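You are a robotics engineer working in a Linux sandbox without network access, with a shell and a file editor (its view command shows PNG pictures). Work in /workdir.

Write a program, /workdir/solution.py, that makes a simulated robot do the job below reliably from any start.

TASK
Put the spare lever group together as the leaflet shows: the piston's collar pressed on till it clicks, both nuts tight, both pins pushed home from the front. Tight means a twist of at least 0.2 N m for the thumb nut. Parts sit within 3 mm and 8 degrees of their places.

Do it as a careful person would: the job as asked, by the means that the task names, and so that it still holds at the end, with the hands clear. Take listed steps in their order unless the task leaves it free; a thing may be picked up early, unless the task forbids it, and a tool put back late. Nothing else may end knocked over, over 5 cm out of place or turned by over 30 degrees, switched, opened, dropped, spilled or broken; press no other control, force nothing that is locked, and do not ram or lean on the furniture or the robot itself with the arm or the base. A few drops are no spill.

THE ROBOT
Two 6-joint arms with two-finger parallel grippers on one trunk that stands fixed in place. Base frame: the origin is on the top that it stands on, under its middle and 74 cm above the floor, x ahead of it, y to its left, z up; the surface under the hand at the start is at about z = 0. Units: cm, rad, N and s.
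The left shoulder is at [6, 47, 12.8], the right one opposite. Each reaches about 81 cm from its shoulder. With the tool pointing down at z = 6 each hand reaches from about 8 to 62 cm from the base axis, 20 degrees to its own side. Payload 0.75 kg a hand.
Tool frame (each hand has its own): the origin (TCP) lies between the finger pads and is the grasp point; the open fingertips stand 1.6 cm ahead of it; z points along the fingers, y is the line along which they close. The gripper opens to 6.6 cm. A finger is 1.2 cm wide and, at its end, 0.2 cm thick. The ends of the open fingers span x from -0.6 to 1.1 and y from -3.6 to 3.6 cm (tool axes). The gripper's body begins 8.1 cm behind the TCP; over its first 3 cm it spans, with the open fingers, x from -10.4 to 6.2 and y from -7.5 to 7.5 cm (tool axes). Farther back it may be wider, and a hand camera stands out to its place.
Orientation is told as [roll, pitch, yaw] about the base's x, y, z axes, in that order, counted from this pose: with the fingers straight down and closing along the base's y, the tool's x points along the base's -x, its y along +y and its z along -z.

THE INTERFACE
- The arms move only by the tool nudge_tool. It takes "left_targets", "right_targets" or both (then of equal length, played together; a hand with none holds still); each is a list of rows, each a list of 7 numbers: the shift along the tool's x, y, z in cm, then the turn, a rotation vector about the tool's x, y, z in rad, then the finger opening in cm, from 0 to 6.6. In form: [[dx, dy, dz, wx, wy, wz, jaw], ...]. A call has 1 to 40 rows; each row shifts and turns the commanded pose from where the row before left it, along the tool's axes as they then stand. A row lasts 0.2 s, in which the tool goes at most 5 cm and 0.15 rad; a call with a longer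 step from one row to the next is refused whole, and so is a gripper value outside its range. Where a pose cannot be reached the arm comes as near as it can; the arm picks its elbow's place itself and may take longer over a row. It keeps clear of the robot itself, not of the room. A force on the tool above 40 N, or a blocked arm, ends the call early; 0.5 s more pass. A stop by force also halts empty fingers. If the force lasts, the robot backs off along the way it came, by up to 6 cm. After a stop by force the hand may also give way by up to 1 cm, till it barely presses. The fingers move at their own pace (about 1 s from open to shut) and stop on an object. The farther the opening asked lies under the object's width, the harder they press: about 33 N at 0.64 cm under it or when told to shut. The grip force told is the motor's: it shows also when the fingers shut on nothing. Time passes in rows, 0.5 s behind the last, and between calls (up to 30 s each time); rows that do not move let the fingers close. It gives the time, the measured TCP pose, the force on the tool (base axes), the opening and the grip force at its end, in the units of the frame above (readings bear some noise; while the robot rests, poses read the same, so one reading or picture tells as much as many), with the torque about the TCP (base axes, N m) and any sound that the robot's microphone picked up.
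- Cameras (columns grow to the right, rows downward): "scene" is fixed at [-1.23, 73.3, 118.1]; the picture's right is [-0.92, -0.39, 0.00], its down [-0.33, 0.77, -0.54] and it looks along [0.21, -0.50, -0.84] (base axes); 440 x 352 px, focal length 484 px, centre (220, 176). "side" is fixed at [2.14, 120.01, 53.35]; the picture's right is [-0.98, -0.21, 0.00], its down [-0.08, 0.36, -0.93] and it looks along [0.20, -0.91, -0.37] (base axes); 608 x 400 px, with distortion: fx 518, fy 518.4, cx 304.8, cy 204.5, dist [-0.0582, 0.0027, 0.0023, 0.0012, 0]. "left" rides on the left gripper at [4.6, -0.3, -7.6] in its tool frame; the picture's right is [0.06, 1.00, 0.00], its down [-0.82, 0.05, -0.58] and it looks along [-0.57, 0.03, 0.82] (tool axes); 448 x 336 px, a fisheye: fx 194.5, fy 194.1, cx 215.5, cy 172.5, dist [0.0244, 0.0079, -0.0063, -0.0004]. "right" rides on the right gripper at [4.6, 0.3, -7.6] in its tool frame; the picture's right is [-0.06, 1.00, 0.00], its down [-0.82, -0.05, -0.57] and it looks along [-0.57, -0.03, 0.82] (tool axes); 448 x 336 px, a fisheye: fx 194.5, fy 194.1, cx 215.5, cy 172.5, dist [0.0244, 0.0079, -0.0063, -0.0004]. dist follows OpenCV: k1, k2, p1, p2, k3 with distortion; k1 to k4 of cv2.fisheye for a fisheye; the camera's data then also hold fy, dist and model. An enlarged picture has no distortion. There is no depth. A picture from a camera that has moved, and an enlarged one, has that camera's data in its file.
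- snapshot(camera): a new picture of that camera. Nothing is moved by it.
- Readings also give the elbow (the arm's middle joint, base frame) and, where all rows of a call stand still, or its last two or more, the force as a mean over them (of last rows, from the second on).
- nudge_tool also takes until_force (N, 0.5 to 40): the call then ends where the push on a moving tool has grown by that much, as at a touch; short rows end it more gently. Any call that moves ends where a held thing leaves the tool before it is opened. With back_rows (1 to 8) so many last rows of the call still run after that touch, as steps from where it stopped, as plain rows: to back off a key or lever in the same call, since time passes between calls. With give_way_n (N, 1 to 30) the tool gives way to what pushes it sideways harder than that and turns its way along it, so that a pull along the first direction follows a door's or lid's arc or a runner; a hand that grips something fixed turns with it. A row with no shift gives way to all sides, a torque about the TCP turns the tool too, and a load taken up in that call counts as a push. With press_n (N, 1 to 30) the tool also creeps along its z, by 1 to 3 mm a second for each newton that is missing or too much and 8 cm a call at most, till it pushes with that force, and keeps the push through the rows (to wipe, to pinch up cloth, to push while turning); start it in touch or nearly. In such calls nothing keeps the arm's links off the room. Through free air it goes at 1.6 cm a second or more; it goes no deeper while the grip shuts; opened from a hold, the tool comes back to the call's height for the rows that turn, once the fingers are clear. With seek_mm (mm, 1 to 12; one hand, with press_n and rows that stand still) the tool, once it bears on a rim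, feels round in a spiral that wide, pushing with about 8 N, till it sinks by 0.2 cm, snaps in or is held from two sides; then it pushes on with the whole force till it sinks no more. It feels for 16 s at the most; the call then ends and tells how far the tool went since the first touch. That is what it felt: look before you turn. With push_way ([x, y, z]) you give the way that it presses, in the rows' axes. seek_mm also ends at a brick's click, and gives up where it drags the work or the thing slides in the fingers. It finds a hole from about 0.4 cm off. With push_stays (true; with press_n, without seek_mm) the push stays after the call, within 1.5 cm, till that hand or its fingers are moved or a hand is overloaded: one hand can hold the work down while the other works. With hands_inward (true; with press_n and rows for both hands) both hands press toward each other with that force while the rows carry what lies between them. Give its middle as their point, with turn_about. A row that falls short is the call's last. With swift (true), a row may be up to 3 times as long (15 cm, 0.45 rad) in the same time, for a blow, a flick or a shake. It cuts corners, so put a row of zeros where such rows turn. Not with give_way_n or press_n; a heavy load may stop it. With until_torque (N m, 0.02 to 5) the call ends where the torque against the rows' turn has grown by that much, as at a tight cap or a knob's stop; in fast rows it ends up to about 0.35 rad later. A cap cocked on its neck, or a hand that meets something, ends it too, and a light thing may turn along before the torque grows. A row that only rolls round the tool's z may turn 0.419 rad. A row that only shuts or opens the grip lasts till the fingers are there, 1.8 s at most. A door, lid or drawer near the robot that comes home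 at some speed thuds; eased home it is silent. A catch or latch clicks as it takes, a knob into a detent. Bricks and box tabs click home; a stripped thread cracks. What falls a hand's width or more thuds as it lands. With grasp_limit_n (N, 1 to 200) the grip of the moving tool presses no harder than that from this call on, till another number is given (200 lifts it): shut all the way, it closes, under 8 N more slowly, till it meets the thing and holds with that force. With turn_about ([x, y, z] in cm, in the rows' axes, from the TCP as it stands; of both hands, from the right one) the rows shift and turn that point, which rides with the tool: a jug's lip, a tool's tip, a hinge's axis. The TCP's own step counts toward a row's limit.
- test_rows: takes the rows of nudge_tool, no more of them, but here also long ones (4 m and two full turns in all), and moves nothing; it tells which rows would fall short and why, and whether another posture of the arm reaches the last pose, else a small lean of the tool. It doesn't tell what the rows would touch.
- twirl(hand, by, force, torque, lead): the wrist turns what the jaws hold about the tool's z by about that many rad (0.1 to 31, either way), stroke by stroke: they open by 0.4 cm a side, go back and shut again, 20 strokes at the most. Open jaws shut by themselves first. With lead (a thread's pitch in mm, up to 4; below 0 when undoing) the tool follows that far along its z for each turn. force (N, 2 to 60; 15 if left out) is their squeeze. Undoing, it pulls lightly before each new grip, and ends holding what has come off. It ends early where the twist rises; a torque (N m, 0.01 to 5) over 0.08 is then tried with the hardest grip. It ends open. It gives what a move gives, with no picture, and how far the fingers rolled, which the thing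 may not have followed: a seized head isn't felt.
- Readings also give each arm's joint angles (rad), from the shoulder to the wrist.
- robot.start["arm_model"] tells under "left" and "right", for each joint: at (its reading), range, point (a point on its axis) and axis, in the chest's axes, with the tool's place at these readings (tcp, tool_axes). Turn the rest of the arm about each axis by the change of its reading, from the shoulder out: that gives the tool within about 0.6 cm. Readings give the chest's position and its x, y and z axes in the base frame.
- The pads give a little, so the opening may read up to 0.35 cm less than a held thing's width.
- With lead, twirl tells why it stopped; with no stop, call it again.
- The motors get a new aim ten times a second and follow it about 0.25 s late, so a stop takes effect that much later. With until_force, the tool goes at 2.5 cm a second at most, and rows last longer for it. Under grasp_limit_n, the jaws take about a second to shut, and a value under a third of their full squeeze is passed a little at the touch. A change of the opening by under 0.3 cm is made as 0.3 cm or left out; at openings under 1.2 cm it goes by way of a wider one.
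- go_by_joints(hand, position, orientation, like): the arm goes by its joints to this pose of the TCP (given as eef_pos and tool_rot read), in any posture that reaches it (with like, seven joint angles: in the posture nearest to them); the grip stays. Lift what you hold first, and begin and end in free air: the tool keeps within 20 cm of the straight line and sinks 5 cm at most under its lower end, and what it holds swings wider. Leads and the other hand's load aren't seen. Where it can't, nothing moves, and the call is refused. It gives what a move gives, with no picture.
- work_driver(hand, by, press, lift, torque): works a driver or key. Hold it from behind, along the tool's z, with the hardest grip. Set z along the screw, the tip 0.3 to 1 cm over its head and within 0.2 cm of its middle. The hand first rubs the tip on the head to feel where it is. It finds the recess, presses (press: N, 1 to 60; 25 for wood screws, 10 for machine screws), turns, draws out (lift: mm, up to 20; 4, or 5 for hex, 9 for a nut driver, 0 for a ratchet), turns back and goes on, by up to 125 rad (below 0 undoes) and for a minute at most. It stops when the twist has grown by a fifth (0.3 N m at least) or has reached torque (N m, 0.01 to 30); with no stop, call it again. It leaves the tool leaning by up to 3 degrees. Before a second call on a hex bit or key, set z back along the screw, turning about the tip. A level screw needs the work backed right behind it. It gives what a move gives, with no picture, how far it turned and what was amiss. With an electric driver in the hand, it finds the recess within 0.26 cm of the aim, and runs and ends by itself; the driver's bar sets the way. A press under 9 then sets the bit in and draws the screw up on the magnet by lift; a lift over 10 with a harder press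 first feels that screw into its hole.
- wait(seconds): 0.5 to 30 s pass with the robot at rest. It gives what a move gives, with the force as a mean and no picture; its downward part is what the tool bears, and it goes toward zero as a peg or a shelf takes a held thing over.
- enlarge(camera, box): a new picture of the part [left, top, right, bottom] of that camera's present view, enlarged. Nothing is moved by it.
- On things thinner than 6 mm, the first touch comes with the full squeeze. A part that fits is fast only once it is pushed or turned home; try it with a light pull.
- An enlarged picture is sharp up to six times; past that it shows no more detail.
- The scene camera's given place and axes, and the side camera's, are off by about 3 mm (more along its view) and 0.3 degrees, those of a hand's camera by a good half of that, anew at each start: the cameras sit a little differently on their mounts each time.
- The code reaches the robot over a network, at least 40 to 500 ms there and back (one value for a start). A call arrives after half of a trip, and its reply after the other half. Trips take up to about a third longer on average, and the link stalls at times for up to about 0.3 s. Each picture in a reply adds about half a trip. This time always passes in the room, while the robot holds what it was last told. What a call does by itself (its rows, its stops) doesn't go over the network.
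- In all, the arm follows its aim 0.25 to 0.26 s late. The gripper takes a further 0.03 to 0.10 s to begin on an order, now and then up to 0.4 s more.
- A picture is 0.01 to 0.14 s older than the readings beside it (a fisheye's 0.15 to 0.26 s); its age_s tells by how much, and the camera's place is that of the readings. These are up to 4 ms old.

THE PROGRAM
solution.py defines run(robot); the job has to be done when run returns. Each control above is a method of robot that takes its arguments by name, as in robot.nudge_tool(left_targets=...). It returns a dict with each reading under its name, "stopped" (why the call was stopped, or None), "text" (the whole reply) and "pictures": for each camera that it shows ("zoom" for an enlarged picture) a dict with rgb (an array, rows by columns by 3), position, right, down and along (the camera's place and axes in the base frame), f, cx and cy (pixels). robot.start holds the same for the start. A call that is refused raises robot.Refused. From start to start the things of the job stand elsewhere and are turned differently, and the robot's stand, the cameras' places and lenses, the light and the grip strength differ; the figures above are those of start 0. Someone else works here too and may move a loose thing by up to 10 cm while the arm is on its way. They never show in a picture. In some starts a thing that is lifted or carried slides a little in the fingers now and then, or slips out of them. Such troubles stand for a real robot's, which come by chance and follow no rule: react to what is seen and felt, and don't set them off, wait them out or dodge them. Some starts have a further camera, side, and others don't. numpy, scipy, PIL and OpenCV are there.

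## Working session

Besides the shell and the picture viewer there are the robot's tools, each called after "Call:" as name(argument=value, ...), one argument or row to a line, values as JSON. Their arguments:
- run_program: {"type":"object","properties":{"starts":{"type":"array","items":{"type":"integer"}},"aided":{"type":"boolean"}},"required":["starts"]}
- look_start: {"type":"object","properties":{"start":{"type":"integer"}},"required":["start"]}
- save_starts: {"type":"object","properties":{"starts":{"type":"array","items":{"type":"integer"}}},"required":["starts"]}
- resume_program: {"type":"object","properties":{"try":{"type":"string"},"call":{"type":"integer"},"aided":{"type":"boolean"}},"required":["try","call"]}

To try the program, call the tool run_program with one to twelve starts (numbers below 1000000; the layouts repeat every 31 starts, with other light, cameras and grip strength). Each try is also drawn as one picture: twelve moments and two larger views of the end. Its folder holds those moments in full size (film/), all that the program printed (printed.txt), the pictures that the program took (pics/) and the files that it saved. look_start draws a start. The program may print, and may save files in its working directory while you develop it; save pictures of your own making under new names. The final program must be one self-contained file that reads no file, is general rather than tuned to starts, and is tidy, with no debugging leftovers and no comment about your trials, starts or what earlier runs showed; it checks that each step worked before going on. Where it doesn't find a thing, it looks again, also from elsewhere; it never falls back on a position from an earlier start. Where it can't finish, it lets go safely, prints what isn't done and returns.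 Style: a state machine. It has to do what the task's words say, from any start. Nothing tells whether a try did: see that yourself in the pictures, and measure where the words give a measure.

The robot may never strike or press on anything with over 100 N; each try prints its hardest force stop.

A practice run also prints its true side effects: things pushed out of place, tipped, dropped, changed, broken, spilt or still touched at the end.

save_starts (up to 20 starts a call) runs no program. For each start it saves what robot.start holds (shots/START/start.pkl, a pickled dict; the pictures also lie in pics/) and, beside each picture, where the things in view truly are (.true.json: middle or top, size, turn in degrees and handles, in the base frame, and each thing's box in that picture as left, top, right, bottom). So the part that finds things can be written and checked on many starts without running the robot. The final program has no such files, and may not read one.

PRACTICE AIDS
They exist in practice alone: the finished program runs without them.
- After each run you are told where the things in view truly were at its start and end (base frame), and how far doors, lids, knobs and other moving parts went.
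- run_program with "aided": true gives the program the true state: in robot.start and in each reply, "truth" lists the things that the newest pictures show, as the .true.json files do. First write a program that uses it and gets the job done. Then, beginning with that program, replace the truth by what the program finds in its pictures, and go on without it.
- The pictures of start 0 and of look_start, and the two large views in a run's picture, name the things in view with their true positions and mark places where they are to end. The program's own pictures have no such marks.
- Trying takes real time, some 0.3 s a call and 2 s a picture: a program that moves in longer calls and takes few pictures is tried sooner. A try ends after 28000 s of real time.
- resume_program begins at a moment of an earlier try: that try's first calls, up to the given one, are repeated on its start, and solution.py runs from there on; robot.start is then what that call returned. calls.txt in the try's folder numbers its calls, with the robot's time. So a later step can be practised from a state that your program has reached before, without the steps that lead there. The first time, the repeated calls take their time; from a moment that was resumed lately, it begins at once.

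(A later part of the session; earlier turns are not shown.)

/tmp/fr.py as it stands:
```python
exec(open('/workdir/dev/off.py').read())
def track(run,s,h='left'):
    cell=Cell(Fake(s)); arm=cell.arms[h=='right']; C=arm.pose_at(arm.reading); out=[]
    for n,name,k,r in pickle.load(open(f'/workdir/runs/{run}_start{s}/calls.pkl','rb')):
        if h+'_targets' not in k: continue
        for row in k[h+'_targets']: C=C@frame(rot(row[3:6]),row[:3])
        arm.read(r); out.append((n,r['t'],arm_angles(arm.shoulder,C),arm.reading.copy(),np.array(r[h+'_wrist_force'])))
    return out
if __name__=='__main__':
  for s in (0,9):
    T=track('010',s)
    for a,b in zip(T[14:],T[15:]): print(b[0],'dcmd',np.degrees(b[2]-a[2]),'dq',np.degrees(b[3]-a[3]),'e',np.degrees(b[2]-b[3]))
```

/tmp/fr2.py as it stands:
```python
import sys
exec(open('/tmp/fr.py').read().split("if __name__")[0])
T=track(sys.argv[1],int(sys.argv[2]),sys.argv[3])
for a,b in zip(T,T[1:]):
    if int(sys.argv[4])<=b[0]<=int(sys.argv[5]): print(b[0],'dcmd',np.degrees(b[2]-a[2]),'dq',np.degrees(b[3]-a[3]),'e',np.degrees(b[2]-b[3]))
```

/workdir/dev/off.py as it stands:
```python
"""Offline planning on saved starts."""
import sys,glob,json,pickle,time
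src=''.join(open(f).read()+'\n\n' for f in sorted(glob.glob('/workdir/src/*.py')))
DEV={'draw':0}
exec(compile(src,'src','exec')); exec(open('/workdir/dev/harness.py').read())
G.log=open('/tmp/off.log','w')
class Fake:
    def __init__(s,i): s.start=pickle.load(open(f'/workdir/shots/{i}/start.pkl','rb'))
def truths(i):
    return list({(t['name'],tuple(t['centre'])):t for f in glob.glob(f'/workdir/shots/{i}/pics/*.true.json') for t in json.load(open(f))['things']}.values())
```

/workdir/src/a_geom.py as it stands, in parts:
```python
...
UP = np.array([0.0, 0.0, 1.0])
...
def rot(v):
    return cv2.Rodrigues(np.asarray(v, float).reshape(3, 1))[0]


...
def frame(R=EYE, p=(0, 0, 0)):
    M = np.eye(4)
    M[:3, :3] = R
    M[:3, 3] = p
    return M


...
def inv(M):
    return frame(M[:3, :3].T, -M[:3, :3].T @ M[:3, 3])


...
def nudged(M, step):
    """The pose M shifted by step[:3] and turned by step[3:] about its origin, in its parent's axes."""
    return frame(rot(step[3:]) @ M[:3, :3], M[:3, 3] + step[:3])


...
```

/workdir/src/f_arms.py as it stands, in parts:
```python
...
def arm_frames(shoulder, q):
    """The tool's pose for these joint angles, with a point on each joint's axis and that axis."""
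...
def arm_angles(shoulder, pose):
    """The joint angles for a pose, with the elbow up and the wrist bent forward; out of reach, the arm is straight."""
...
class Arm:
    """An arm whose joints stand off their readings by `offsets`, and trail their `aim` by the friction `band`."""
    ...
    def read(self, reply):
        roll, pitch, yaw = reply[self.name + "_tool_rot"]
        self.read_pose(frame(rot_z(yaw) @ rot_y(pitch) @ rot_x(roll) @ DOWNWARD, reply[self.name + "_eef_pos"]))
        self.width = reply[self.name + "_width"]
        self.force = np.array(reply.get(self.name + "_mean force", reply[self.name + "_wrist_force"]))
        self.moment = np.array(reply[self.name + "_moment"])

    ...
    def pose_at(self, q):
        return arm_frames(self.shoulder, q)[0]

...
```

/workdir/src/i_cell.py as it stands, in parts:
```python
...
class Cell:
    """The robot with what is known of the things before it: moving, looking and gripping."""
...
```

```bash
cd /workdir && cat > /tmp/kf.py <<'E'
exec(open('/workdir/dev/off.py').read())
from scipy.optimize import least_squares
def track(run,s,h='left'):
    cell=Cell(Fake(s)); arm=cell.arms[h=='right']; C=arm.pose_at(arm.reading); out=[]
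    for n,name,k,r in pickle.load(open(f'/workdir/runs/{run}_start{s}/calls.pkl','rb')):
        if h+'_targets' not in k: continue
        Cs=[]
        for row in k[h+'_targets']: C=C@frame(rot(row[3:6]),row[:3]); Cs.append(C)
        arm.read(r); out.append((n,r['t'],Cs,arm.reading.copy(),np.array(r[h+'_wrist_force']),r[h+'_finger_force']>3))
    return arm,out
# batch fit: constant transform + band + sag
for run,s,h in (('012',0,'left'),('012',9,'left'),('011',0,'left'),('011',9,'left'),('010',5,'left'),('010',5,'right')):
    try: arm,T=track(run,s,h)
    except Exception as e: print(e); continue
    if len(T)<15: continue
    def model(x,ret=False):
        T0=nudged(np.eye(4),x[:6]); band=x[6:12]; res=[]; prev=T[0][3]; lastc=arm_angles(arm.shoulder,T0@T[0][2][-1]); info=[]
        for n,t,Cs,q,F,held in T[1:]:
            p=prev.copy()
            for C in Cs:
                c=arm_angles(arm.shoulder,T0@C)
                fr,pts,ax=arm_frames(arm.shoulder,c)
                g=np.array([np.cross(fr[:3,3]-pts[j],-UP)@ax[j] for j in range(6)])/50
                c=c+np.array([0,x[12],x[13],0,x[14],0])*g
                p=np.clip(p,c-band,c+band)
            res.append(q-p); info.append((n,np.abs(p-prev)>1e-3,np.degrees(q-p),np.degrees(c-q))); prev=q
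        if ret: return info
        return np.r_[np.degrees(res).ravel()/0.15,x[:3]/0.5,x[3:6]/0.02,x[12:]/0.02]
    x0=np.r_[np.zeros(6),Arm.USUAL_BAND,0,0,0]
    r=least_squares(model,x0,loss='soft_l1',x_scale=np.r_[[.1]*3,[.003]*12],max_nfev=25)
    x=r.x; I=model(x,True)
    print(run,s,h,len(T),'T0',x[:3],np.degrees(x[3:6]),'band',np.degrees(x[6:12]),'sag',np.degrees(x[12:]))
    E=np.array([i[2] for i in I]); U=np.array([i[1] for i in I])
    print('  used rms',np.array([np.sqrt((E[U[:,j],j]**2).mean()) for j in range(6)]),'unused',np.array([np.sqrt((E[~U[:,j],j]**2).mean()) for j in range(6)]))
    if (run,s)==('012',0):
        for i in I[14:]: print(i[0],i[1].astype(int),i[2],i[3])
E
python3 /tmp/kf.py
```

```text
012 0 left 74 T0 [ 0.18 -0.32  0.69] [-1.15 -0.85 -0.04] band [0.17 1.3  0.35 0.19 0.22 0.18] sag [1.56 0.7  0.23]
  used rms [0.13 0.4  0.27 0.15 0.28 0.18] unused [0.05 0.14 0.36 0.09 0.22 0.13]
33 [1 1 1 1 1 1] [ 0.   -0.31  0.4  -0.1  -0.26 -0.13] [-0.17  1.61 -0.75  0.29  0.47 -0.05]
35 [1 0 1 1 1 1] [-0.1  -0.09 -0.04  0.22 -0.09  0.1 ] [ 0.26 -1.    0.38 -0.4  -0.12  0.09]
36 [1 1 1 1 0 1] [ 0.12 -0.28 -0.13 -0.19  0.05 -0.07] [ 0.05 -1.02  0.48  0.01 -0.18 -0.11]
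38 [0 0 1 0 1 1] [-0.02 -0.03 -0.43 -0.    0.32 -0.21] [ 0.07 -0.99  0.78 -0.18 -0.53  0.4 ]
39 [0 0 1 0 1 1] [ 0.01 -0.   -0.03 -0.05 -0.14  0.14] [ 0.06 -0.99  0.38 -0.13 -0.08  0.05]
40 [0 0 0 0 0 1] [ 0.04 -0.08  0.08 -0.08 -0.04 -0.05] [ 0.02 -0.91  0.26 -0.04 -0.03 -0.14]
41 [0 0 1 0 1 0] [-0.01 -0.02 -0.39 -0.01  0.47 -0.01] [ 0.03 -0.89  0.73  0.2  -0.68 -0.13]
42 [0 0 1 1 1 0] [-0.04 -0.16  0.06 -0.03  0.   -0.01] [ 0.07 -0.71  0.29  0.22 -0.22  0.2 ]
43 [0 0 1 0 1 0] [-0.02  0.   -0.38 -0.02  0.46 -0.12] [ 0.09 -0.71  0.73  0.2  -0.68  0.3 ]
44 [0 0 1 0 1 1] [ 0.01 -0.05  0.24 -0.07 -0.3  -0.17] [ 0.09 -0.64  0.11  0.26  0.08  0.35]
45 [0 0 1 1 1 1] [ 0.03 -0.02  0.02 -0.19 -0.07 -0.11] [ 0.06 -0.63  0.33  0.38 -0.15  0.29]
46 [0 0 1 1 1 1] [-0.08 -0.07 -0.21 -0.18  0.09 -0.16] [ 0.15 -0.56  0.56  0.37 -0.31  0.35]
47 [0 0 1 1 1 1] [-0.03 -0.27 -0.   -0.33 -0.41 -0.12] [ 0.18 -0.29  0.35  0.52  0.19  0.3 ]
48 [0 0 1 1 1 0] [-0.07 -0.05 -0.19 -0.36 -0.72  0.06] [ 0.23 -0.26  0.53  0.55  0.51 -0.09]
49 [1 1 1 0 1 1] [-0.32 -0.42 -0.23 -0.19 -0.5   0.1 ] [ 0.49  1.71 -0.12  0.07  0.71  0.09]
50 [1 1 0 0 1 0] [-0.32 -0.33 -0.11 -0.01 -0.36 -0.  ] [ 0.49  1.63 -0.01  0.08  0.58  0.09]
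51 [1 1 1 0 1 0] [ 0.09 -0.53  0.19  0.07  0.01  0.11] [ 0.07 -0.77 -0.54 -0.01  0.21  0.04]
53 [0 0 1 0 0 0] [ 0.05 -0.11  0.13 -0.12 -0.06  0.13] [ 0.02 -0.66 -0.48  0.1   0.27 -0.09]
54 [0 1 1 0 1 0] [ 0.02  0.02 -0.4   0.01  0.09 -0.03] [-0.01 -1.32  0.05  0.1   0.13 -0.05]
55 [1 1 1 1 1 1] [ 0.15 -0.71  0.24 -0.04 -0.16  0.02] [ 0.01 -0.59  0.11 -0.15  0.38  0.16]
57 [1 1 1 1 1 1] [ 0.02  0.03 -0.05  0.09  0.03  0.2 ] [-0.18  1.27  0.4   0.1  -0.25 -0.39]
59 [1 0 1 0 0 1] [ 0.13  0.03  0.02  0.   -0.24  0.38] [-0.29  1.24  0.33  0.1   0.02 -0.56]
60 [1 0 1 0 1 1] [ 0.05  0.26 -0.29 -0.01  0.29  0.35] [-0.22  0.98  0.64  0.12 -0.51 -0.53]
61 [0 1 1 1 1 1] [-0.02  0.33 -0.48 -0.01  0.58 -0.11] [-0.15  0.97  0.82  0.2  -0.79 -0.07]
62 [0 0 1 1 1 1] [-0.07  0.19 -0.07  0.14  0.29 -0.01] [-0.08  1.11  0.42  0.05 -0.51  0.19]
63 [0 0 1 0 1 0] [ 0.04 -0.    0.11  0.01 -0.06  0.03] [-0.12  1.11  0.24  0.04 -0.16  0.15]
64 [0 1 1 0 1 0] [ 0.03 -0.17  0.4  -0.04 -0.08  0.36] [-0.14 -1.13 -0.74  0.02  0.29 -0.17]
66 [0 1 1 0 1 0] [ 0.21 -0.35  0.31 -0.03 -0.34  0.2 ] [-0.36 -0.95 -0.31  0.05  0.56 -0.38]
67 [1 1 1 1 1 1] [ 0.2   0.82 -0.66 -0.15  0.58  0.2 ] [-0.37  0.47  0.31  0.33 -0.37 -0.39]
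69 [1 1 1 1 1 1] [-0.02 -0.03 -0.13  0.12  0.12 -0.31] [ 0.18 -1.27  0.48 -0.3  -0.33  0.12]
70 [1 1 1 1 1 1] [ 0.06  0.34  0.19  0.07 -0.09  0.1 ] [ 0.11 -1.63  0.16 -0.25 -0.12  0.08]
72 [0 1 0 1 0 1] [ 0.03  0.4   0.04 -0.07  0.03  0.18] [ 0.08 -1.69  0.14 -0.12 -0.16 -0.36]
73 [0 1 1 1 0 1] [ 0.07  0.35  0.14  0.2  -0.01 -0.05] [ 0.01 -1.64 -0.49 -0.01 -0.15 -0.13]
74 [0 1 1 1 0 1] [-0.01  0.15  0.12 -0.1  -0.27  0.09] [ 0.03 -1.44 -0.47 -0.09  0.13  0.09]
75 [0 1 1 1 0 0] [-0.03  0.02  0.73  0.15 -0.22 -0.07] [ 0.06 -1.31 -0.38  0.04  0.34  0.16]
76 [0 0 0 0 0 0] [ 0.04  0.11 -0.3  -0.06  0.14  0.02] [ 0.02 -1.4  -0.05  0.1  -0.19  0.14]
77 [0 1 1 0 1 0] [-0.01  0.09  0.49 -0.02 -0.3   0.13] [ 0.03 -1.38 -0.14  0.11  0.08  0.01]
78 [0 1 0 0 0 0] [-0.01 -0.25  0.73  0.05 -0.53 -0.05] [ 0.04 -1.05 -0.53  0.06  0.32 -0.1 ]
79 [0 0 0 0 1 0] [-0.01 -0.03  0.89 -0.1  -0.6   0.05] [ 0.05 -1.02 -0.54  0.16  0.38 -0.15]
80 [0 0 1 0 1 0] [-0.03 -0.06  0.24  0.06 -0.11  0.01] [ 0.09 -0.98  0.11  0.1  -0.11 -0.15]
81 [1 1 1 0 1 0] [-0.04  0.62 -0.3  -0.1   0.34 -0.05] [ 0.21 -1.92  0.65 -0.   -0.56 -0.13]
82 [0 1 1 0 1 0] [ 0.02  0.51 -0.04 -0.11  0.1  -0.11] [ 0.15 -1.81  0.38  0.11 -0.32 -0.02]
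83 [0 1 1 0 1 0] [-0.01  0.3   0.23  0.03 -0.05  0.03] [ 0.16 -1.59  0.11  0.08 -0.17  0.16]
84 [0 1 1 0 1 0] [-0.01  0.26  0.27  0.   -0.11  0.04] [ 0.18 -1.56  0.08  0.07 -0.1   0.12]
85 [0 1 1 0 1 0] [-0.04  0.31  0.21  0.02 -0.09  0.02] [ 0.21 -1.6   0.14  0.17 -0.13  0.1 ]
86 [0 1 1 1 1 0] [-0.09  0.12  0.14 -0.01 -0.03  0.  ] [ 0.25 -1.42  0.21  0.2  -0.18  0.09]
87 [1 1 1 1 1 0] [-0.06  0.06  0.29 -0.13 -0.23 -0.07] [ 0.23 -1.36  0.06  0.32  0.01 -0.11]
88 [1 1 0 1 0 0] [-0.03 -0.35  0.02  0.04 -0.15 -0.14] [ 0.19 -0.94  0.04  0.14  0.15  0.03]
89 [0 0 1 0 1 0] [-0.01  0.3  -0.39  0.24  0.19 -0.05] [ 0.17  1.    0.04 -0.08  0.03  0.24]
91 [0 0 0 0 0 0] [ 0.04  0.02 -0.01 -0.08 -0.03 -0.08] [0.12 0.98 0.05 0.   0.06 0.26]
92 [1 1 1 1 1 1] [ 0.15 -1.3  -0.03 -0.13 -0.03 -0.13] [ 0.01  0.    0.38 -0.06 -0.19 -0.05]
93 [1 1 0 1 1 1] [-0.2   0.46 -0.03  0.23 -0.13 -0.07] [ 0.03  0.83 -0.31 -0.04 -0.08 -0.11]
95 [1 1 1 1 1 1] [ 0.05  0.48 -0.04 -0.15  0.01 -0.13] [ 0.12  0.81  0.39 -0.04 -0.23 -0.06]
97 [0 0 1 1 0 1] [ 0.02  0.16 -0.21  0.05 -0.21 -0.04] [-0.19  0.64  0.56  0.14 -0.01 -0.14]
98 [1 0 1 0 1 1] [ 0.    0.02 -0.05  0.21 -0.27 -0.19] [-0.17  0.62  0.4  -0.08  0.49  0.38]
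99 [1 1 0 0 1 1] [-0.1   0.55  0.02 -0.06  0.34 -0.03] [-0.06  0.75  0.33 -0.02 -0.56  0.21]
100 [1 0 1 0 1 1] [ 0.18  0.4  -0.12 -0.14  0.3   0.37] [-0.01  0.84  0.46 -0.05 -0.52 -0.18]
101 [0 0 1 0 1 0] [ 0.09  0.22  0.11 -0.12  0.09  0.29] [-0.1   0.62  0.24  0.07 -0.31 -0.48]
102 [0 1 1 0 1 1] [ 0.11 -0.6  -0.01  0.04  0.01  0.3 ] [-0.21 -0.7  -0.34  0.07  0.21 -0.48]
012 9 left 16 T0 [ 0.16 -0.28  0.11] [-0.25 -0.74  0.05] band [0.08 0.74 0.41 0.68 0.5  0.25] sag [1.28 0.08 0.17]
  used rms [0.05 0.11 0.16 0.07 0.15 0.14] unused [0.06 0.18 0.17 0.2  0.13 0.03]
011 0 left 31 T0 [-0.04 -0.13  0.52] [-0.72 -0.38 -0.01] band [0.2  1.3  0.43 0.21 0.3  0.19] sag [1.13 0.02 0.04]
  used rms [0.1  0.2  0.26 0.09 0.25 0.22] unused [0.07 0.08 0.24 0.07 0.19 0.14]
010 5 left 57 T0 [ 0.35  0.14 -0.16] [ 0.2  -0.95 -0.16] band [0.18 1.   0.42 0.14 0.18 0.21] sag [1.33 0.76 0.3 ]
  used rms [0.07 0.12 0.15 0.1  0.18 0.14] unused [0.04 0.04 0.06 0.07 0.05 0.07]
```

```bash
cd /workdir && cat dev/e4.py dev/e5.py dev/fr2.py dev/fr3.py | cut -c1-220
```

```text
def both(b,Q,tag,**k):
    rows={h:[] for h in SH}
    for q in Q:
        for h in SH:
            M=fk(h,q[h]); D=inv(b.cmd[h])@M; b.cmd[h]=M; b.q[h]=q[h]
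            rows[h].append([*map(float,D[:3,3]),*map(float,lg(D[:3,:3])),b.jaw[h]])
    return b.call('nudge_tool',tag,left_targets=rows['left'],right_targets=rows['right'],**k)
def run(robot):
    b=B(robot)
    try:
        for pl,pr in (([30,15,26],[30,-25,26]),([20,25,22],[38,-12,24])):
            b.line('right',T(rpy2R([0,0,0.3]),pr)); b.line('left',T(rpy2R([0,0,-0.3]),pl))
            q0={h:b.q[h].copy() for h in SH}
            sg=np.array([1,1,-1,1,1,1])
            at=lambda a:{h:q0[h]+np.radians(a)*sg for h in SH}
            for a in [0.4,0.8,1.2,1.6,2,2.4,2.8,2.4,2,1.6,1.2,.8,.4,0,-.4,-.8,-1.2,-1.6,-2,-1.6,-1.2,-.8,-.4,0,.4,.8,1.2]:
                both(b,[at(a)],'stair')
            for t in (0.5,0.5,1,2,4,8): b.call('wait','creep',seconds=t)
            d=np.array([.4,1.0,.7,.4,.4,.4])
            for s in (1,-1,1,-1):
                both(b,[at(s*1.5),at(s*3),at(s*3),at(s*1.5),at(0)],'from')
                both(b,[at(-s*d*k) for k in (1.0,1.0,-.8,-.8,.6,.6,-.4,-.4,.2,0,0)],'dither')
            for s in (1,-1):
                both(b,[at(s*1.5),at(s*3),at(s*3),at(s*1.5),at(0)],'from')
                both(b,[at(-s*d*k) for k in (1.2,1.2,1.2,0,0)],'over')
    finally:
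        save()
def run(robot):
    b=B(robot)
    def go(rows,tag,**k):
        for h in SH:
            for r in rows: b.cmd[h]=b.cmd[h]@T(rv(r[3:6]),r[:3])
        return b.call('nudge_tool',tag,left_targets=[r+[6.6] for r in rows],right_targets=[r+[6.6] for r in rows],**k)
    try:
        b.line('right',T(rpy2R([0,0,0.3]),[35,-20,26])); b.line('left',T(rpy2R([0,0,-0.3]),[30,15,26]))
        for i in range(8): go([[0,0,0,0,0,0]],'zero')
        for i in range(12): go([[0,0.03,0,0,0,0]],'tiny')
        for i in range(8): go([[0,0.03,0,0,0,0]]*5,'slow')
        for i in range(14): go([[0,0,0.3,0,0,0]],'down')
        for i in range(6): go([[0,0,-0.1,0,0,0]]*8,'upslow')
        for i in range(6): go([[0,0,0,0,0,0]]*8,'zero8')
    finally:
        save()
from tools import *
import kin0 as K
import sys
for run,hs in (('007_start10',['right']),):
  L,_=loadlog(run)
  for h in hs:
    q00=None
    for i,(n,tag,k,r,c) in enumerate(L[47:]):
        q=K.qread(r,h); q=K.ik(h,K.pose(r,h),q); qc=K.ik(h,c[h],q)
        if tag=='' : q00=qc
        if q00 is None: continue
        g=gap(c[h],K.pose(r,h))
        F=np.array(r[h+'_wrist_force']); Mo=np.array(r[h+'_moment'])
        print(f"{tag:6s} {r['t']:5.1f} c{np.degrees(qc-q00)[0]:5.1f} e",np.degrees(qc-q).round(2),'dp',g[:3].round(2),np.degrees(g[3:]).round(1),'F',F,Mo)
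print(L[40][3]['text'])
from tools import *
import kin0 as K
import sys
L,_=loadlog(sys.argv[1])
for i,(n,tag,k,r,c) in enumerate(L[2:]):
    s=f"{tag:6s} {r['t']:5.1f}"
    for h in K.SH:
        q=K.qread(r,h); q=K.ik(h,K.pose(r,h),q); qc=K.ik(h,c[h],q)
        g=gap(c[h],K.pose(r,h))
        s+=' | '+' '.join(f'{x:5.2f}' for x in np.degrees(qc-q))+' dp '+' '.join(f'{x:5.2f}' for x in g[:3])
    print(s)
```

```bash
cd /workdir/dev && python3 fr3.py 008_start16
```

```text
         3.1 |  0.34 -0.61 -1.07  0.08  1.09  0.46 dp -0.08 -0.33 -0.98 |  0.17  0.36 -0.22  0.08  0.02 -0.22 dp  0.00 -0.20  0.13
zero     3.9 |  0.25 -0.56 -1.12  0.12  1.12  0.03 dp -0.05 -0.29 -0.97 |  0.16  0.31 -0.12  0.08 -0.03 -0.23 dp  0.01 -0.18  0.15
zero     4.7 |  0.25 -0.53 -1.16  0.12  1.13  0.03 dp -0.06 -0.28 -0.97 |  0.16  0.27 -0.06  0.08 -0.06 -0.23 dp  0.02 -0.17  0.16
zero     5.5 |  0.22 -0.54 -1.10  0.12  1.09  0.12 dp -0.04 -0.27 -0.95 |  0.15  0.26 -0.01  0.08 -0.09 -0.24 dp  0.02 -0.16  0.17
zero     6.3 |  0.21 -0.53 -1.10  0.12  1.08  0.11 dp -0.04 -0.26 -0.94 |  0.15  0.25  0.01  0.08 -0.11 -0.24 dp  0.02 -0.16  0.18
zero     7.1 |  0.21 -0.50 -1.14  0.12  1.09  0.11 dp -0.05 -0.25 -0.94 |  0.12  0.31 -0.07  0.13  0.01 -0.27 dp  0.02 -0.15  0.18
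zero     7.9 |  0.20 -0.48 -1.14  0.12  1.07  0.10 dp -0.05 -0.24 -0.93 |  0.11  0.28 -0.03  0.13  0.01 -0.27 dp  0.03 -0.14  0.18
zero     8.7 |  0.20 -0.47 -1.14  0.12  1.06  0.09 dp -0.05 -0.23 -0.92 |  0.11  0.28 -0.01  0.13 -0.02 -0.27 dp  0.03 -0.14  0.19
zero     9.5 |  0.20 -0.44 -1.16  0.12  1.05  0.10 dp -0.06 -0.22 -0.91 |  0.10  0.27  0.01  0.13 -0.02 -0.28 dp  0.03 -0.13  0.19
tiny    10.3 |  0.08 -0.42 -1.17  0.12  1.04 -0.02 dp  0.00 -0.16 -0.90 |  0.12  0.27 -0.01  0.13  0.00 -0.26 dp  0.04 -0.14  0.18
tiny    11.1 | -0.05 -0.43 -1.08  0.17  0.79 -0.15 dp  0.02 -0.07 -0.86 |  0.15  0.28 -0.03  0.13  0.00 -0.12 dp  0.05 -0.16  0.18
tiny    11.9 | -0.03 -0.49 -0.95  0.17  0.71 -0.12 dp  0.02 -0.10 -0.83 |  0.11  0.26  0.02  0.10 -0.07 -0.05 dp  0.02 -0.14  0.19
tiny    12.8 | -0.13 -0.47 -0.89  0.14  0.48 -0.22 dp  0.04  0.01 -0.79 |  0.05  0.21  0.08  0.08 -0.14  0.00 dp -0.01 -0.09  0.19
tiny    13.6 | -0.10 -0.53 -0.76  0.14  0.40 -0.20 dp  0.05 -0.02 -0.76 |  0.08  0.22  0.07  0.08 -0.14  0.03 dp -0.01 -0.11  0.19
tiny    14.4 | -0.07 -0.57 -0.69  0.14  0.37 -0.17 dp  0.04 -0.05 -0.75 |  0.11  0.25  0.03  0.08 -0.13  0.07 dp  0.00 -0.14  0.19
tiny    15.2 | -0.05 -0.47 -0.79  0.17  0.54 -0.15 dp  0.03 -0.07 -0.74 |  0.14  0.27  0.01  0.08 -0.12  0.10 dp  0.01 -0.16  0.19
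tiny    16.0 |  0.04 -0.53 -0.66  0.17  0.46 -0.05 dp -0.01 -0.13 -0.71 |  0.13  0.35 -0.11  0.13  0.01  0.09 dp  0.01 -0.17  0.19
tiny    16.8 | -0.11 -0.56 -0.60  0.17  0.43 -0.20 dp  0.08 -0.08 -0.70 |  0.11  0.40 -0.14  0.13  0.00  0.07 dp -0.01 -0.18  0.20
tiny    17.6 | -0.10 -0.58 -0.55  0.17  0.41 -0.19 dp  0.08 -0.09 -0.69 |  0.07  0.33 -0.02  0.08 -0.16  0.02 dp -0.05 -0.15  0.22
tiny    18.4 | -0.06 -0.59 -0.50  0.17  0.36 -0.16 dp  0.06 -0.11 -0.67 |  0.07  0.42 -0.11  0.13 -0.05  0.03 dp -0.04 -0.17  0.23
tiny    19.2 | -0.04 -0.61 -0.47  0.17  0.36 -0.13 dp  0.05 -0.12 -0.67 |  0.10  0.43 -0.11  0.13 -0.06  0.06 dp -0.03 -0.18  0.24
slow    20.8 | -0.02 -0.60 -0.31  0.19  0.35 -0.11 dp  0.06 -0.17 -0.58 |  0.12  0.29 -0.00  0.08 -0.13  0.07 dp -0.01 -0.16  0.20
slow    22.4 | -0.01 -0.78  0.02  0.19  0.19 -0.22 dp  0.10 -0.23 -0.53 |  0.15  0.30 -0.02  0.08 -0.13  0.17 dp  0.01 -0.18  0.20
slow    24.0 | -0.00 -0.72 -0.29  0.22  0.19 -0.20 dp  0.03 -0.16 -0.65 |  0.19  0.35 -0.10  0.08 -0.09  0.20 dp  0.01 -0.21  0.19
slow    25.6 | -0.07 -0.78 -0.26  0.22  0.21 -0.27 dp  0.09 -0.16 -0.67 |  0.13  0.36  0.09  0.08 -0.30  0.14 dp -0.04 -0.20  0.30
slow    27.2 | -0.07 -0.78 -0.33  0.22  0.29 -0.27 dp  0.09 -0.16 -0.71 |  0.12  0.40 -0.11  0.08 -0.13  0.14 dp -0.04 -0.20  0.22
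slow    28.8 | -0.02 -0.85 -0.11  0.15  0.23 -0.23 dp  0.12 -0.21 -0.64 |  0.16  0.51 -0.28  0.08 -0.08  0.17 dp -0.06 -0.25  0.21
slow    30.4 |  0.00 -0.96  0.01  0.15  0.23 -0.09 dp  0.14 -0.27 -0.66 |  0.21  0.33  0.11  0.08 -0.29  0.16 dp  0.02 -0.23  0.29
slow    32.0 | -0.10 -0.84 -0.07  0.15  0.18 -0.20 dp  0.16 -0.17 -0.61 |  0.17  0.38 -0.07  0.08 -0.16  0.13 dp -0.01 -0.22  0.23
down    32.8 | -0.12 -0.71 -0.09  0.15  0.07 -0.22 dp  0.12 -0.10 -0.53 |  0.16  0.25  0.66  0.09 -0.50  0.12 dp  0.06 -0.14  0.52
down    33.6 | -0.13 -0.74 -0.03  0.19  0.07 -0.23 dp  0.13 -0.12 -0.52 |  0.09  0.16  0.74  0.08 -0.63 -0.01 dp  0.03 -0.10  0.50
down    34.4 | -0.15 -0.76 -0.02  0.21 -0.05 -0.24 dp  0.11 -0.09 -0.53 |  0.12  0.07  0.60  0.05 -0.57  0.07 dp  0.04 -0.10  0.36
down    35.2 | -0.13 -0.71  0.11  0.19 -0.10 -0.23 dp  0.11 -0.10 -0.43 |  0.06 -0.04  0.51  0.16 -0.43  0.02 dp  0.07 -0.06  0.24
down    36.0 | -0.11 -0.80  0.28  0.19 -0.18 -0.21 dp  0.12 -0.14 -0.40 |  0.08 -0.09  0.47  0.10 -0.43  0.04 dp  0.07 -0.06  0.18
down    36.9 | -0.11 -0.74 -0.14  0.21  0.06 -0.22 dp  0.08 -0.09 -0.58 |  0.08 -0.12  0.57  0.10 -0.50  0.03 dp  0.08 -0.05  0.21
down    37.6 | -0.12 -0.67  0.10  0.18  0.01 -0.23 dp  0.12 -0.11 -0.41 |  0.08 -0.20  0.57  0.10 -0.43  0.03 dp  0.11 -0.02  0.16
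down    38.5 | -0.14 -0.74  0.09  0.24 -0.02 -0.24 dp  0.11 -0.12 -0.46 |  0.08 -0.28  0.75  0.05 -0.62  0.02 dp  0.10 -0.00  0.19
down    39.3 | -0.12 -0.71  0.01  0.24  0.03 -0.23 dp  0.09 -0.11 -0.48 |  0.08 -0.25  0.72  0.10 -0.52  0.03 dp  0.13 -0.00  0.20
down    40.1 | -0.13 -0.79 -0.05  0.21  0.02 -0.24 dp  0.09 -0.09 -0.57 |  0.10 -0.32  0.47  0.05 -0.43  0.04 dp  0.10 -0.02  0.02
down    40.9 | -0.30 -0.68 -0.06  0.24  0.08 -0.41 dp  0.17 -0.02 -0.50 |  0.09 -0.30  0.46  0.05 -0.44  0.03 dp  0.09 -0.02  0.03
down    41.7 | -0.37 -0.69 -0.13  0.16 -0.04 -0.49 dp  0.19  0.08 -0.54 |  0.05 -0.30  0.46  0.10 -0.34 -0.00 dp  0.11  0.01  0.03
down    42.5 | -0.41 -0.59  0.00  0.19 -0.11 -0.52 dp  0.20  0.09 -0.40 |  0.08 -0.33  0.37  0.02 -0.37 -0.03 dp  0.08 -0.01 -0.04
down    43.3 | -0.40 -0.61 -0.04  0.19 -0.04 -0.51 dp  0.20  0.08 -0.44 |  0.10 -0.39  0.33  0.02 -0.28 -0.01 dp  0.11 -0.00 -0.10
upslow  45.5 | -0.38 -0.47 -0.97  0.21  0.62 -0.49 dp  0.12  0.15 -0.83 | -0.01 -0.38 -0.20  0.12  0.19 -0.12 dp  0.07  0.02 -0.37
upslow  47.7 | -0.36 -0.32 -0.88  0.24  0.54 -0.47 dp  0.10  0.14 -0.68 | -0.04 -0.25 -0.00  0.12 -0.13 -0.14 dp  0.01 -0.01 -0.18
upslow  49.9 | -0.14 -0.23 -0.89  0.18  0.55 -0.25 dp -0.00  0.06 -0.62 | -0.01 -0.14 -0.12  0.07  0.03 -0.12 dp  0.01 -0.01 -0.16
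upslow  52.1 | -0.18 -0.06 -1.06  0.22  0.58 -0.28 dp -0.03  0.11 -0.59 | -0.04  0.01 -0.03  0.10 -0.03 -0.08 dp -0.01 -0.02 -0.01
upslow  54.3 | -0.20  0.23 -1.25  0.22  0.68 -0.29 dp -0.06  0.17 -0.49 | -0.07  0.25 -0.03  0.11 -0.02 -0.17 dp -0.06 -0.04  0.16
upslow  56.5 | -0.22  0.40 -1.15  0.26  0.57 -0.30 dp -0.08  0.20 -0.32 |  0.01  0.28 -0.29  0.05  0.11 -0.10 dp -0.06 -0.09  0.05
zero8   58.7 | -0.23  0.42 -0.92  0.21  0.50 -0.32 dp -0.04  0.19 -0.19 | -0.00  0.32 -0.28  0.11  0.16 -0.10 dp -0.04 -0.09  0.08
zero8   60.9 | -0.24  0.39 -0.79  0.21  0.39 -0.33 dp -0.03  0.19 -0.14 |  0.01  0.26 -0.17  0.11  0.10 -0.09 dp -0.02 -0.08  0.10
zero8   63.1 | -0.28  0.46 -0.76  0.24  0.46 -0.36 dp -0.01  0.19 -0.08 |  0.06  0.21 -0.08  0.11  0.07 -0.04 dp  0.02 -0.09  0.11
zero8   65.3 | -0.30  0.44 -0.65  0.24  0.37 -0.37 dp -0.00  0.19 -0.04 |  0.07  0.20 -0.03  0.11  0.04 -0.03 dp  0.03 -0.09  0.12
zero8   67.5 | -0.29  0.46 -0.69  0.24  0.38 -0.37 dp -0.01  0.20 -0.04 |  0.08  0.18 -0.01  0.11  0.04 -0.02 dp  0.04 -0.09  0.12
zero8   69.7 | -0.30  0.45 -0.62  0.24  0.34 -0.38 dp -0.00  0.20 -0.02 |  0.08  0.15  0.03  0.11  0.02 -0.02 dp  0.05 -0.08  0.12
```

```bash
cd /workdir && cat > /tmp/kf2.py <<'E'
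exec(open('/tmp/kf.py').read().split('# batch')[0])
from scipy.optimize import minimize
D=[]
for run,s,h in (('012',0,'left'),('012',9,'left'),('011',0,'left'),('011',9,'left'),('010',0,'left'),('010',9,'left'),('010',5,'left'),('010',5,'right')):
    try: arm,T=track(run,s,h)
    except Exception as e: continue
    if len(T)<10: continue
    S=[]
    for n,t,Cs,q,F,held in T:
        fr,pts,ax=arm_frames(arm.shoulder,q)
        J=np.vstack([np.cross(ax,fr[:3,3]-np.array(pts)).T,np.transpose(ax)])
        S.append((n,[arm_angles(arm.shoulder,C) for C in Cs],q,held,J))
    D.append(S); print(run,s,h,len(S))
def ev(p,full,show=False):
    rp,rr,qp,qr,qb,qB,qload=np.exp(p); nll=0; E=[]
    for S in D:
        x=np.r_[np.zeros(6),Arm.USUAL_BAND]; P=np.diag(np.r_[np.radians([.2,.6,.4,.2,.3,.2]),0.35*Arm.USUAL_BAND])**2
        P[6:,6:]=0.5*P[6:,6:]+0.5*np.outer(0.35*Arm.USUAL_BAND,0.35*Arm.USUAL_BAND)
        for (n0,c0,prev,h0,_),(n,cs,q,held,J) in zip(S,S[1:]):
            Ji=np.linalg.inv(J); far=np.abs(q-prev).max()
            Q=Ji@np.diag([qp]*3+[qr]*3)**2@Ji.T; R=Ji@np.diag([rp]*3+[rr]*3)**2@Ji.T
            if not full: Q=np.diag(np.diag(Q)); R=np.diag(np.diag(R))
            P[:6,:6]+=Q+np.diag(np.radians([.5,1,1,.5,.7,.5])*qb)**2*far+np.diag(np.radians([0,1,.7,0,.3,0])*qload)**2*(held!=h0)
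            P[6:,6:]+=np.diag(Arm.USUAL_BAND*qB)**2*far
            p_=prev.copy(); s=np.zeros(6); cl=np.zeros(6); lastc=c0[-1]
            for c in cs:
                new=np.clip(p_,c-x[:6]-x[6:],c-x[:6]+x[6:]); m=(np.abs(new-p_)>1e-4)&(np.abs(c-lastc)>2e-4)
                s[m]=np.sign(new-p_)[m]; cl[m]=c[m]; p_=new; lastc=c
            u=s!=0
            if u.any():
                H=np.c_[np.eye(6),np.diag(s)][u]; y=(cl-q)[u]-H@x; Sg=H@P@H.T+R[np.ix_(u,u)]
                K=P@H.T@np.linalg.inv(Sg); x=x+K@y; P=P-K@H@P
                m2=y@np.linalg.solve(Sg,y); nll+=0.5*np.linalg.slogdet(Sg)[1]+(8+u.sum())/2*np.log1p(m2/8)
                e=np.zeros(6); e[u]=y
                if far<0.08: E.append(J@e)
        if show: print(np.degrees(x))
    if show: E=np.array(E); print('nll',nll,'cart rms',np.sqrt((E**2).mean(0))*(1,1,1,57,57,57),np.exp(p).round(4))
    return nll
np.set_printoptions(precision=3)
for full in (0,1):
    p0=np.log([.05,.001,.02,.0005,.5,.15,.4])
    r=minimize(ev,p0,args=(full,),method='Powell',options=dict(maxfev=250,xtol=.1))
    ev(r.x,full,True)
E
python3 /tmp/kf2.py
```

```text
012 0 left 74
012 9 left 16
011 0 left 31
010 0 left 57
010 9 left 57
010 5 left 57
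[-0.052  0.309 -0.286  0.448  0.297 -0.423  0.126  0.688  0.404  0.079  0.337  0.147]
[ 0.337 -0.36   0.203 -0.673 -0.077  0.475  0.117  0.764  0.425  0.135  0.317  0.216]
[ 0.086 -0.061 -0.227 -0.032  0.114  0.324  0.145  1.279  0.432  0.214  0.278  0.106]
[-0.222 -0.004 -0.176  0.562  0.214 -0.697  0.158  0.898  0.421  0.115  0.22   0.203]
[ 0.25  -0.743 -0.187 -0.891  0.054  0.295  0.151  0.958  0.531  0.142  0.263  0.183]
[ 0.129 -0.694 -0.045 -0.973 -0.335  0.375  0.186  0.983  0.427  0.143  0.255  0.178]
nll -3914.199562854834 cart rms [0.054 0.066 0.119 0.166 0.157 0.111] [0.058 0.001 0.019 0.001 0.491 0.138 0.   ]
[-0.072  0.026 -0.212  0.433  0.298 -0.179  0.102  0.415  0.507  0.086  0.307  0.165]
[ 0.324 -0.407  0.076 -0.7   -0.09   0.594  0.126  0.783  0.416  0.129  0.239  0.195]
[ 0.028 -0.071 -0.346  0.016  0.318  0.273  0.136  1.23   0.4    0.183  0.274  0.112]
[-0.231 -0.056 -0.073  0.65   0.15  -0.631  0.154  0.937  0.37   0.071  0.146  0.136]
[ 0.287 -0.809 -0.325 -1.132  0.045  0.333  0.123  1.018  0.48   0.045  0.192  0.147]
[ 0.125 -0.729 -0.019 -0.906 -0.342  0.4    0.183  1.006  0.433  0.118  0.203  0.131]
nll -4198.238699429556 cart rms [0.059 0.069 0.119 0.168 0.158 0.107] [0.029 0.001 0.024 0.002 0.059 0.15  0.447]
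```

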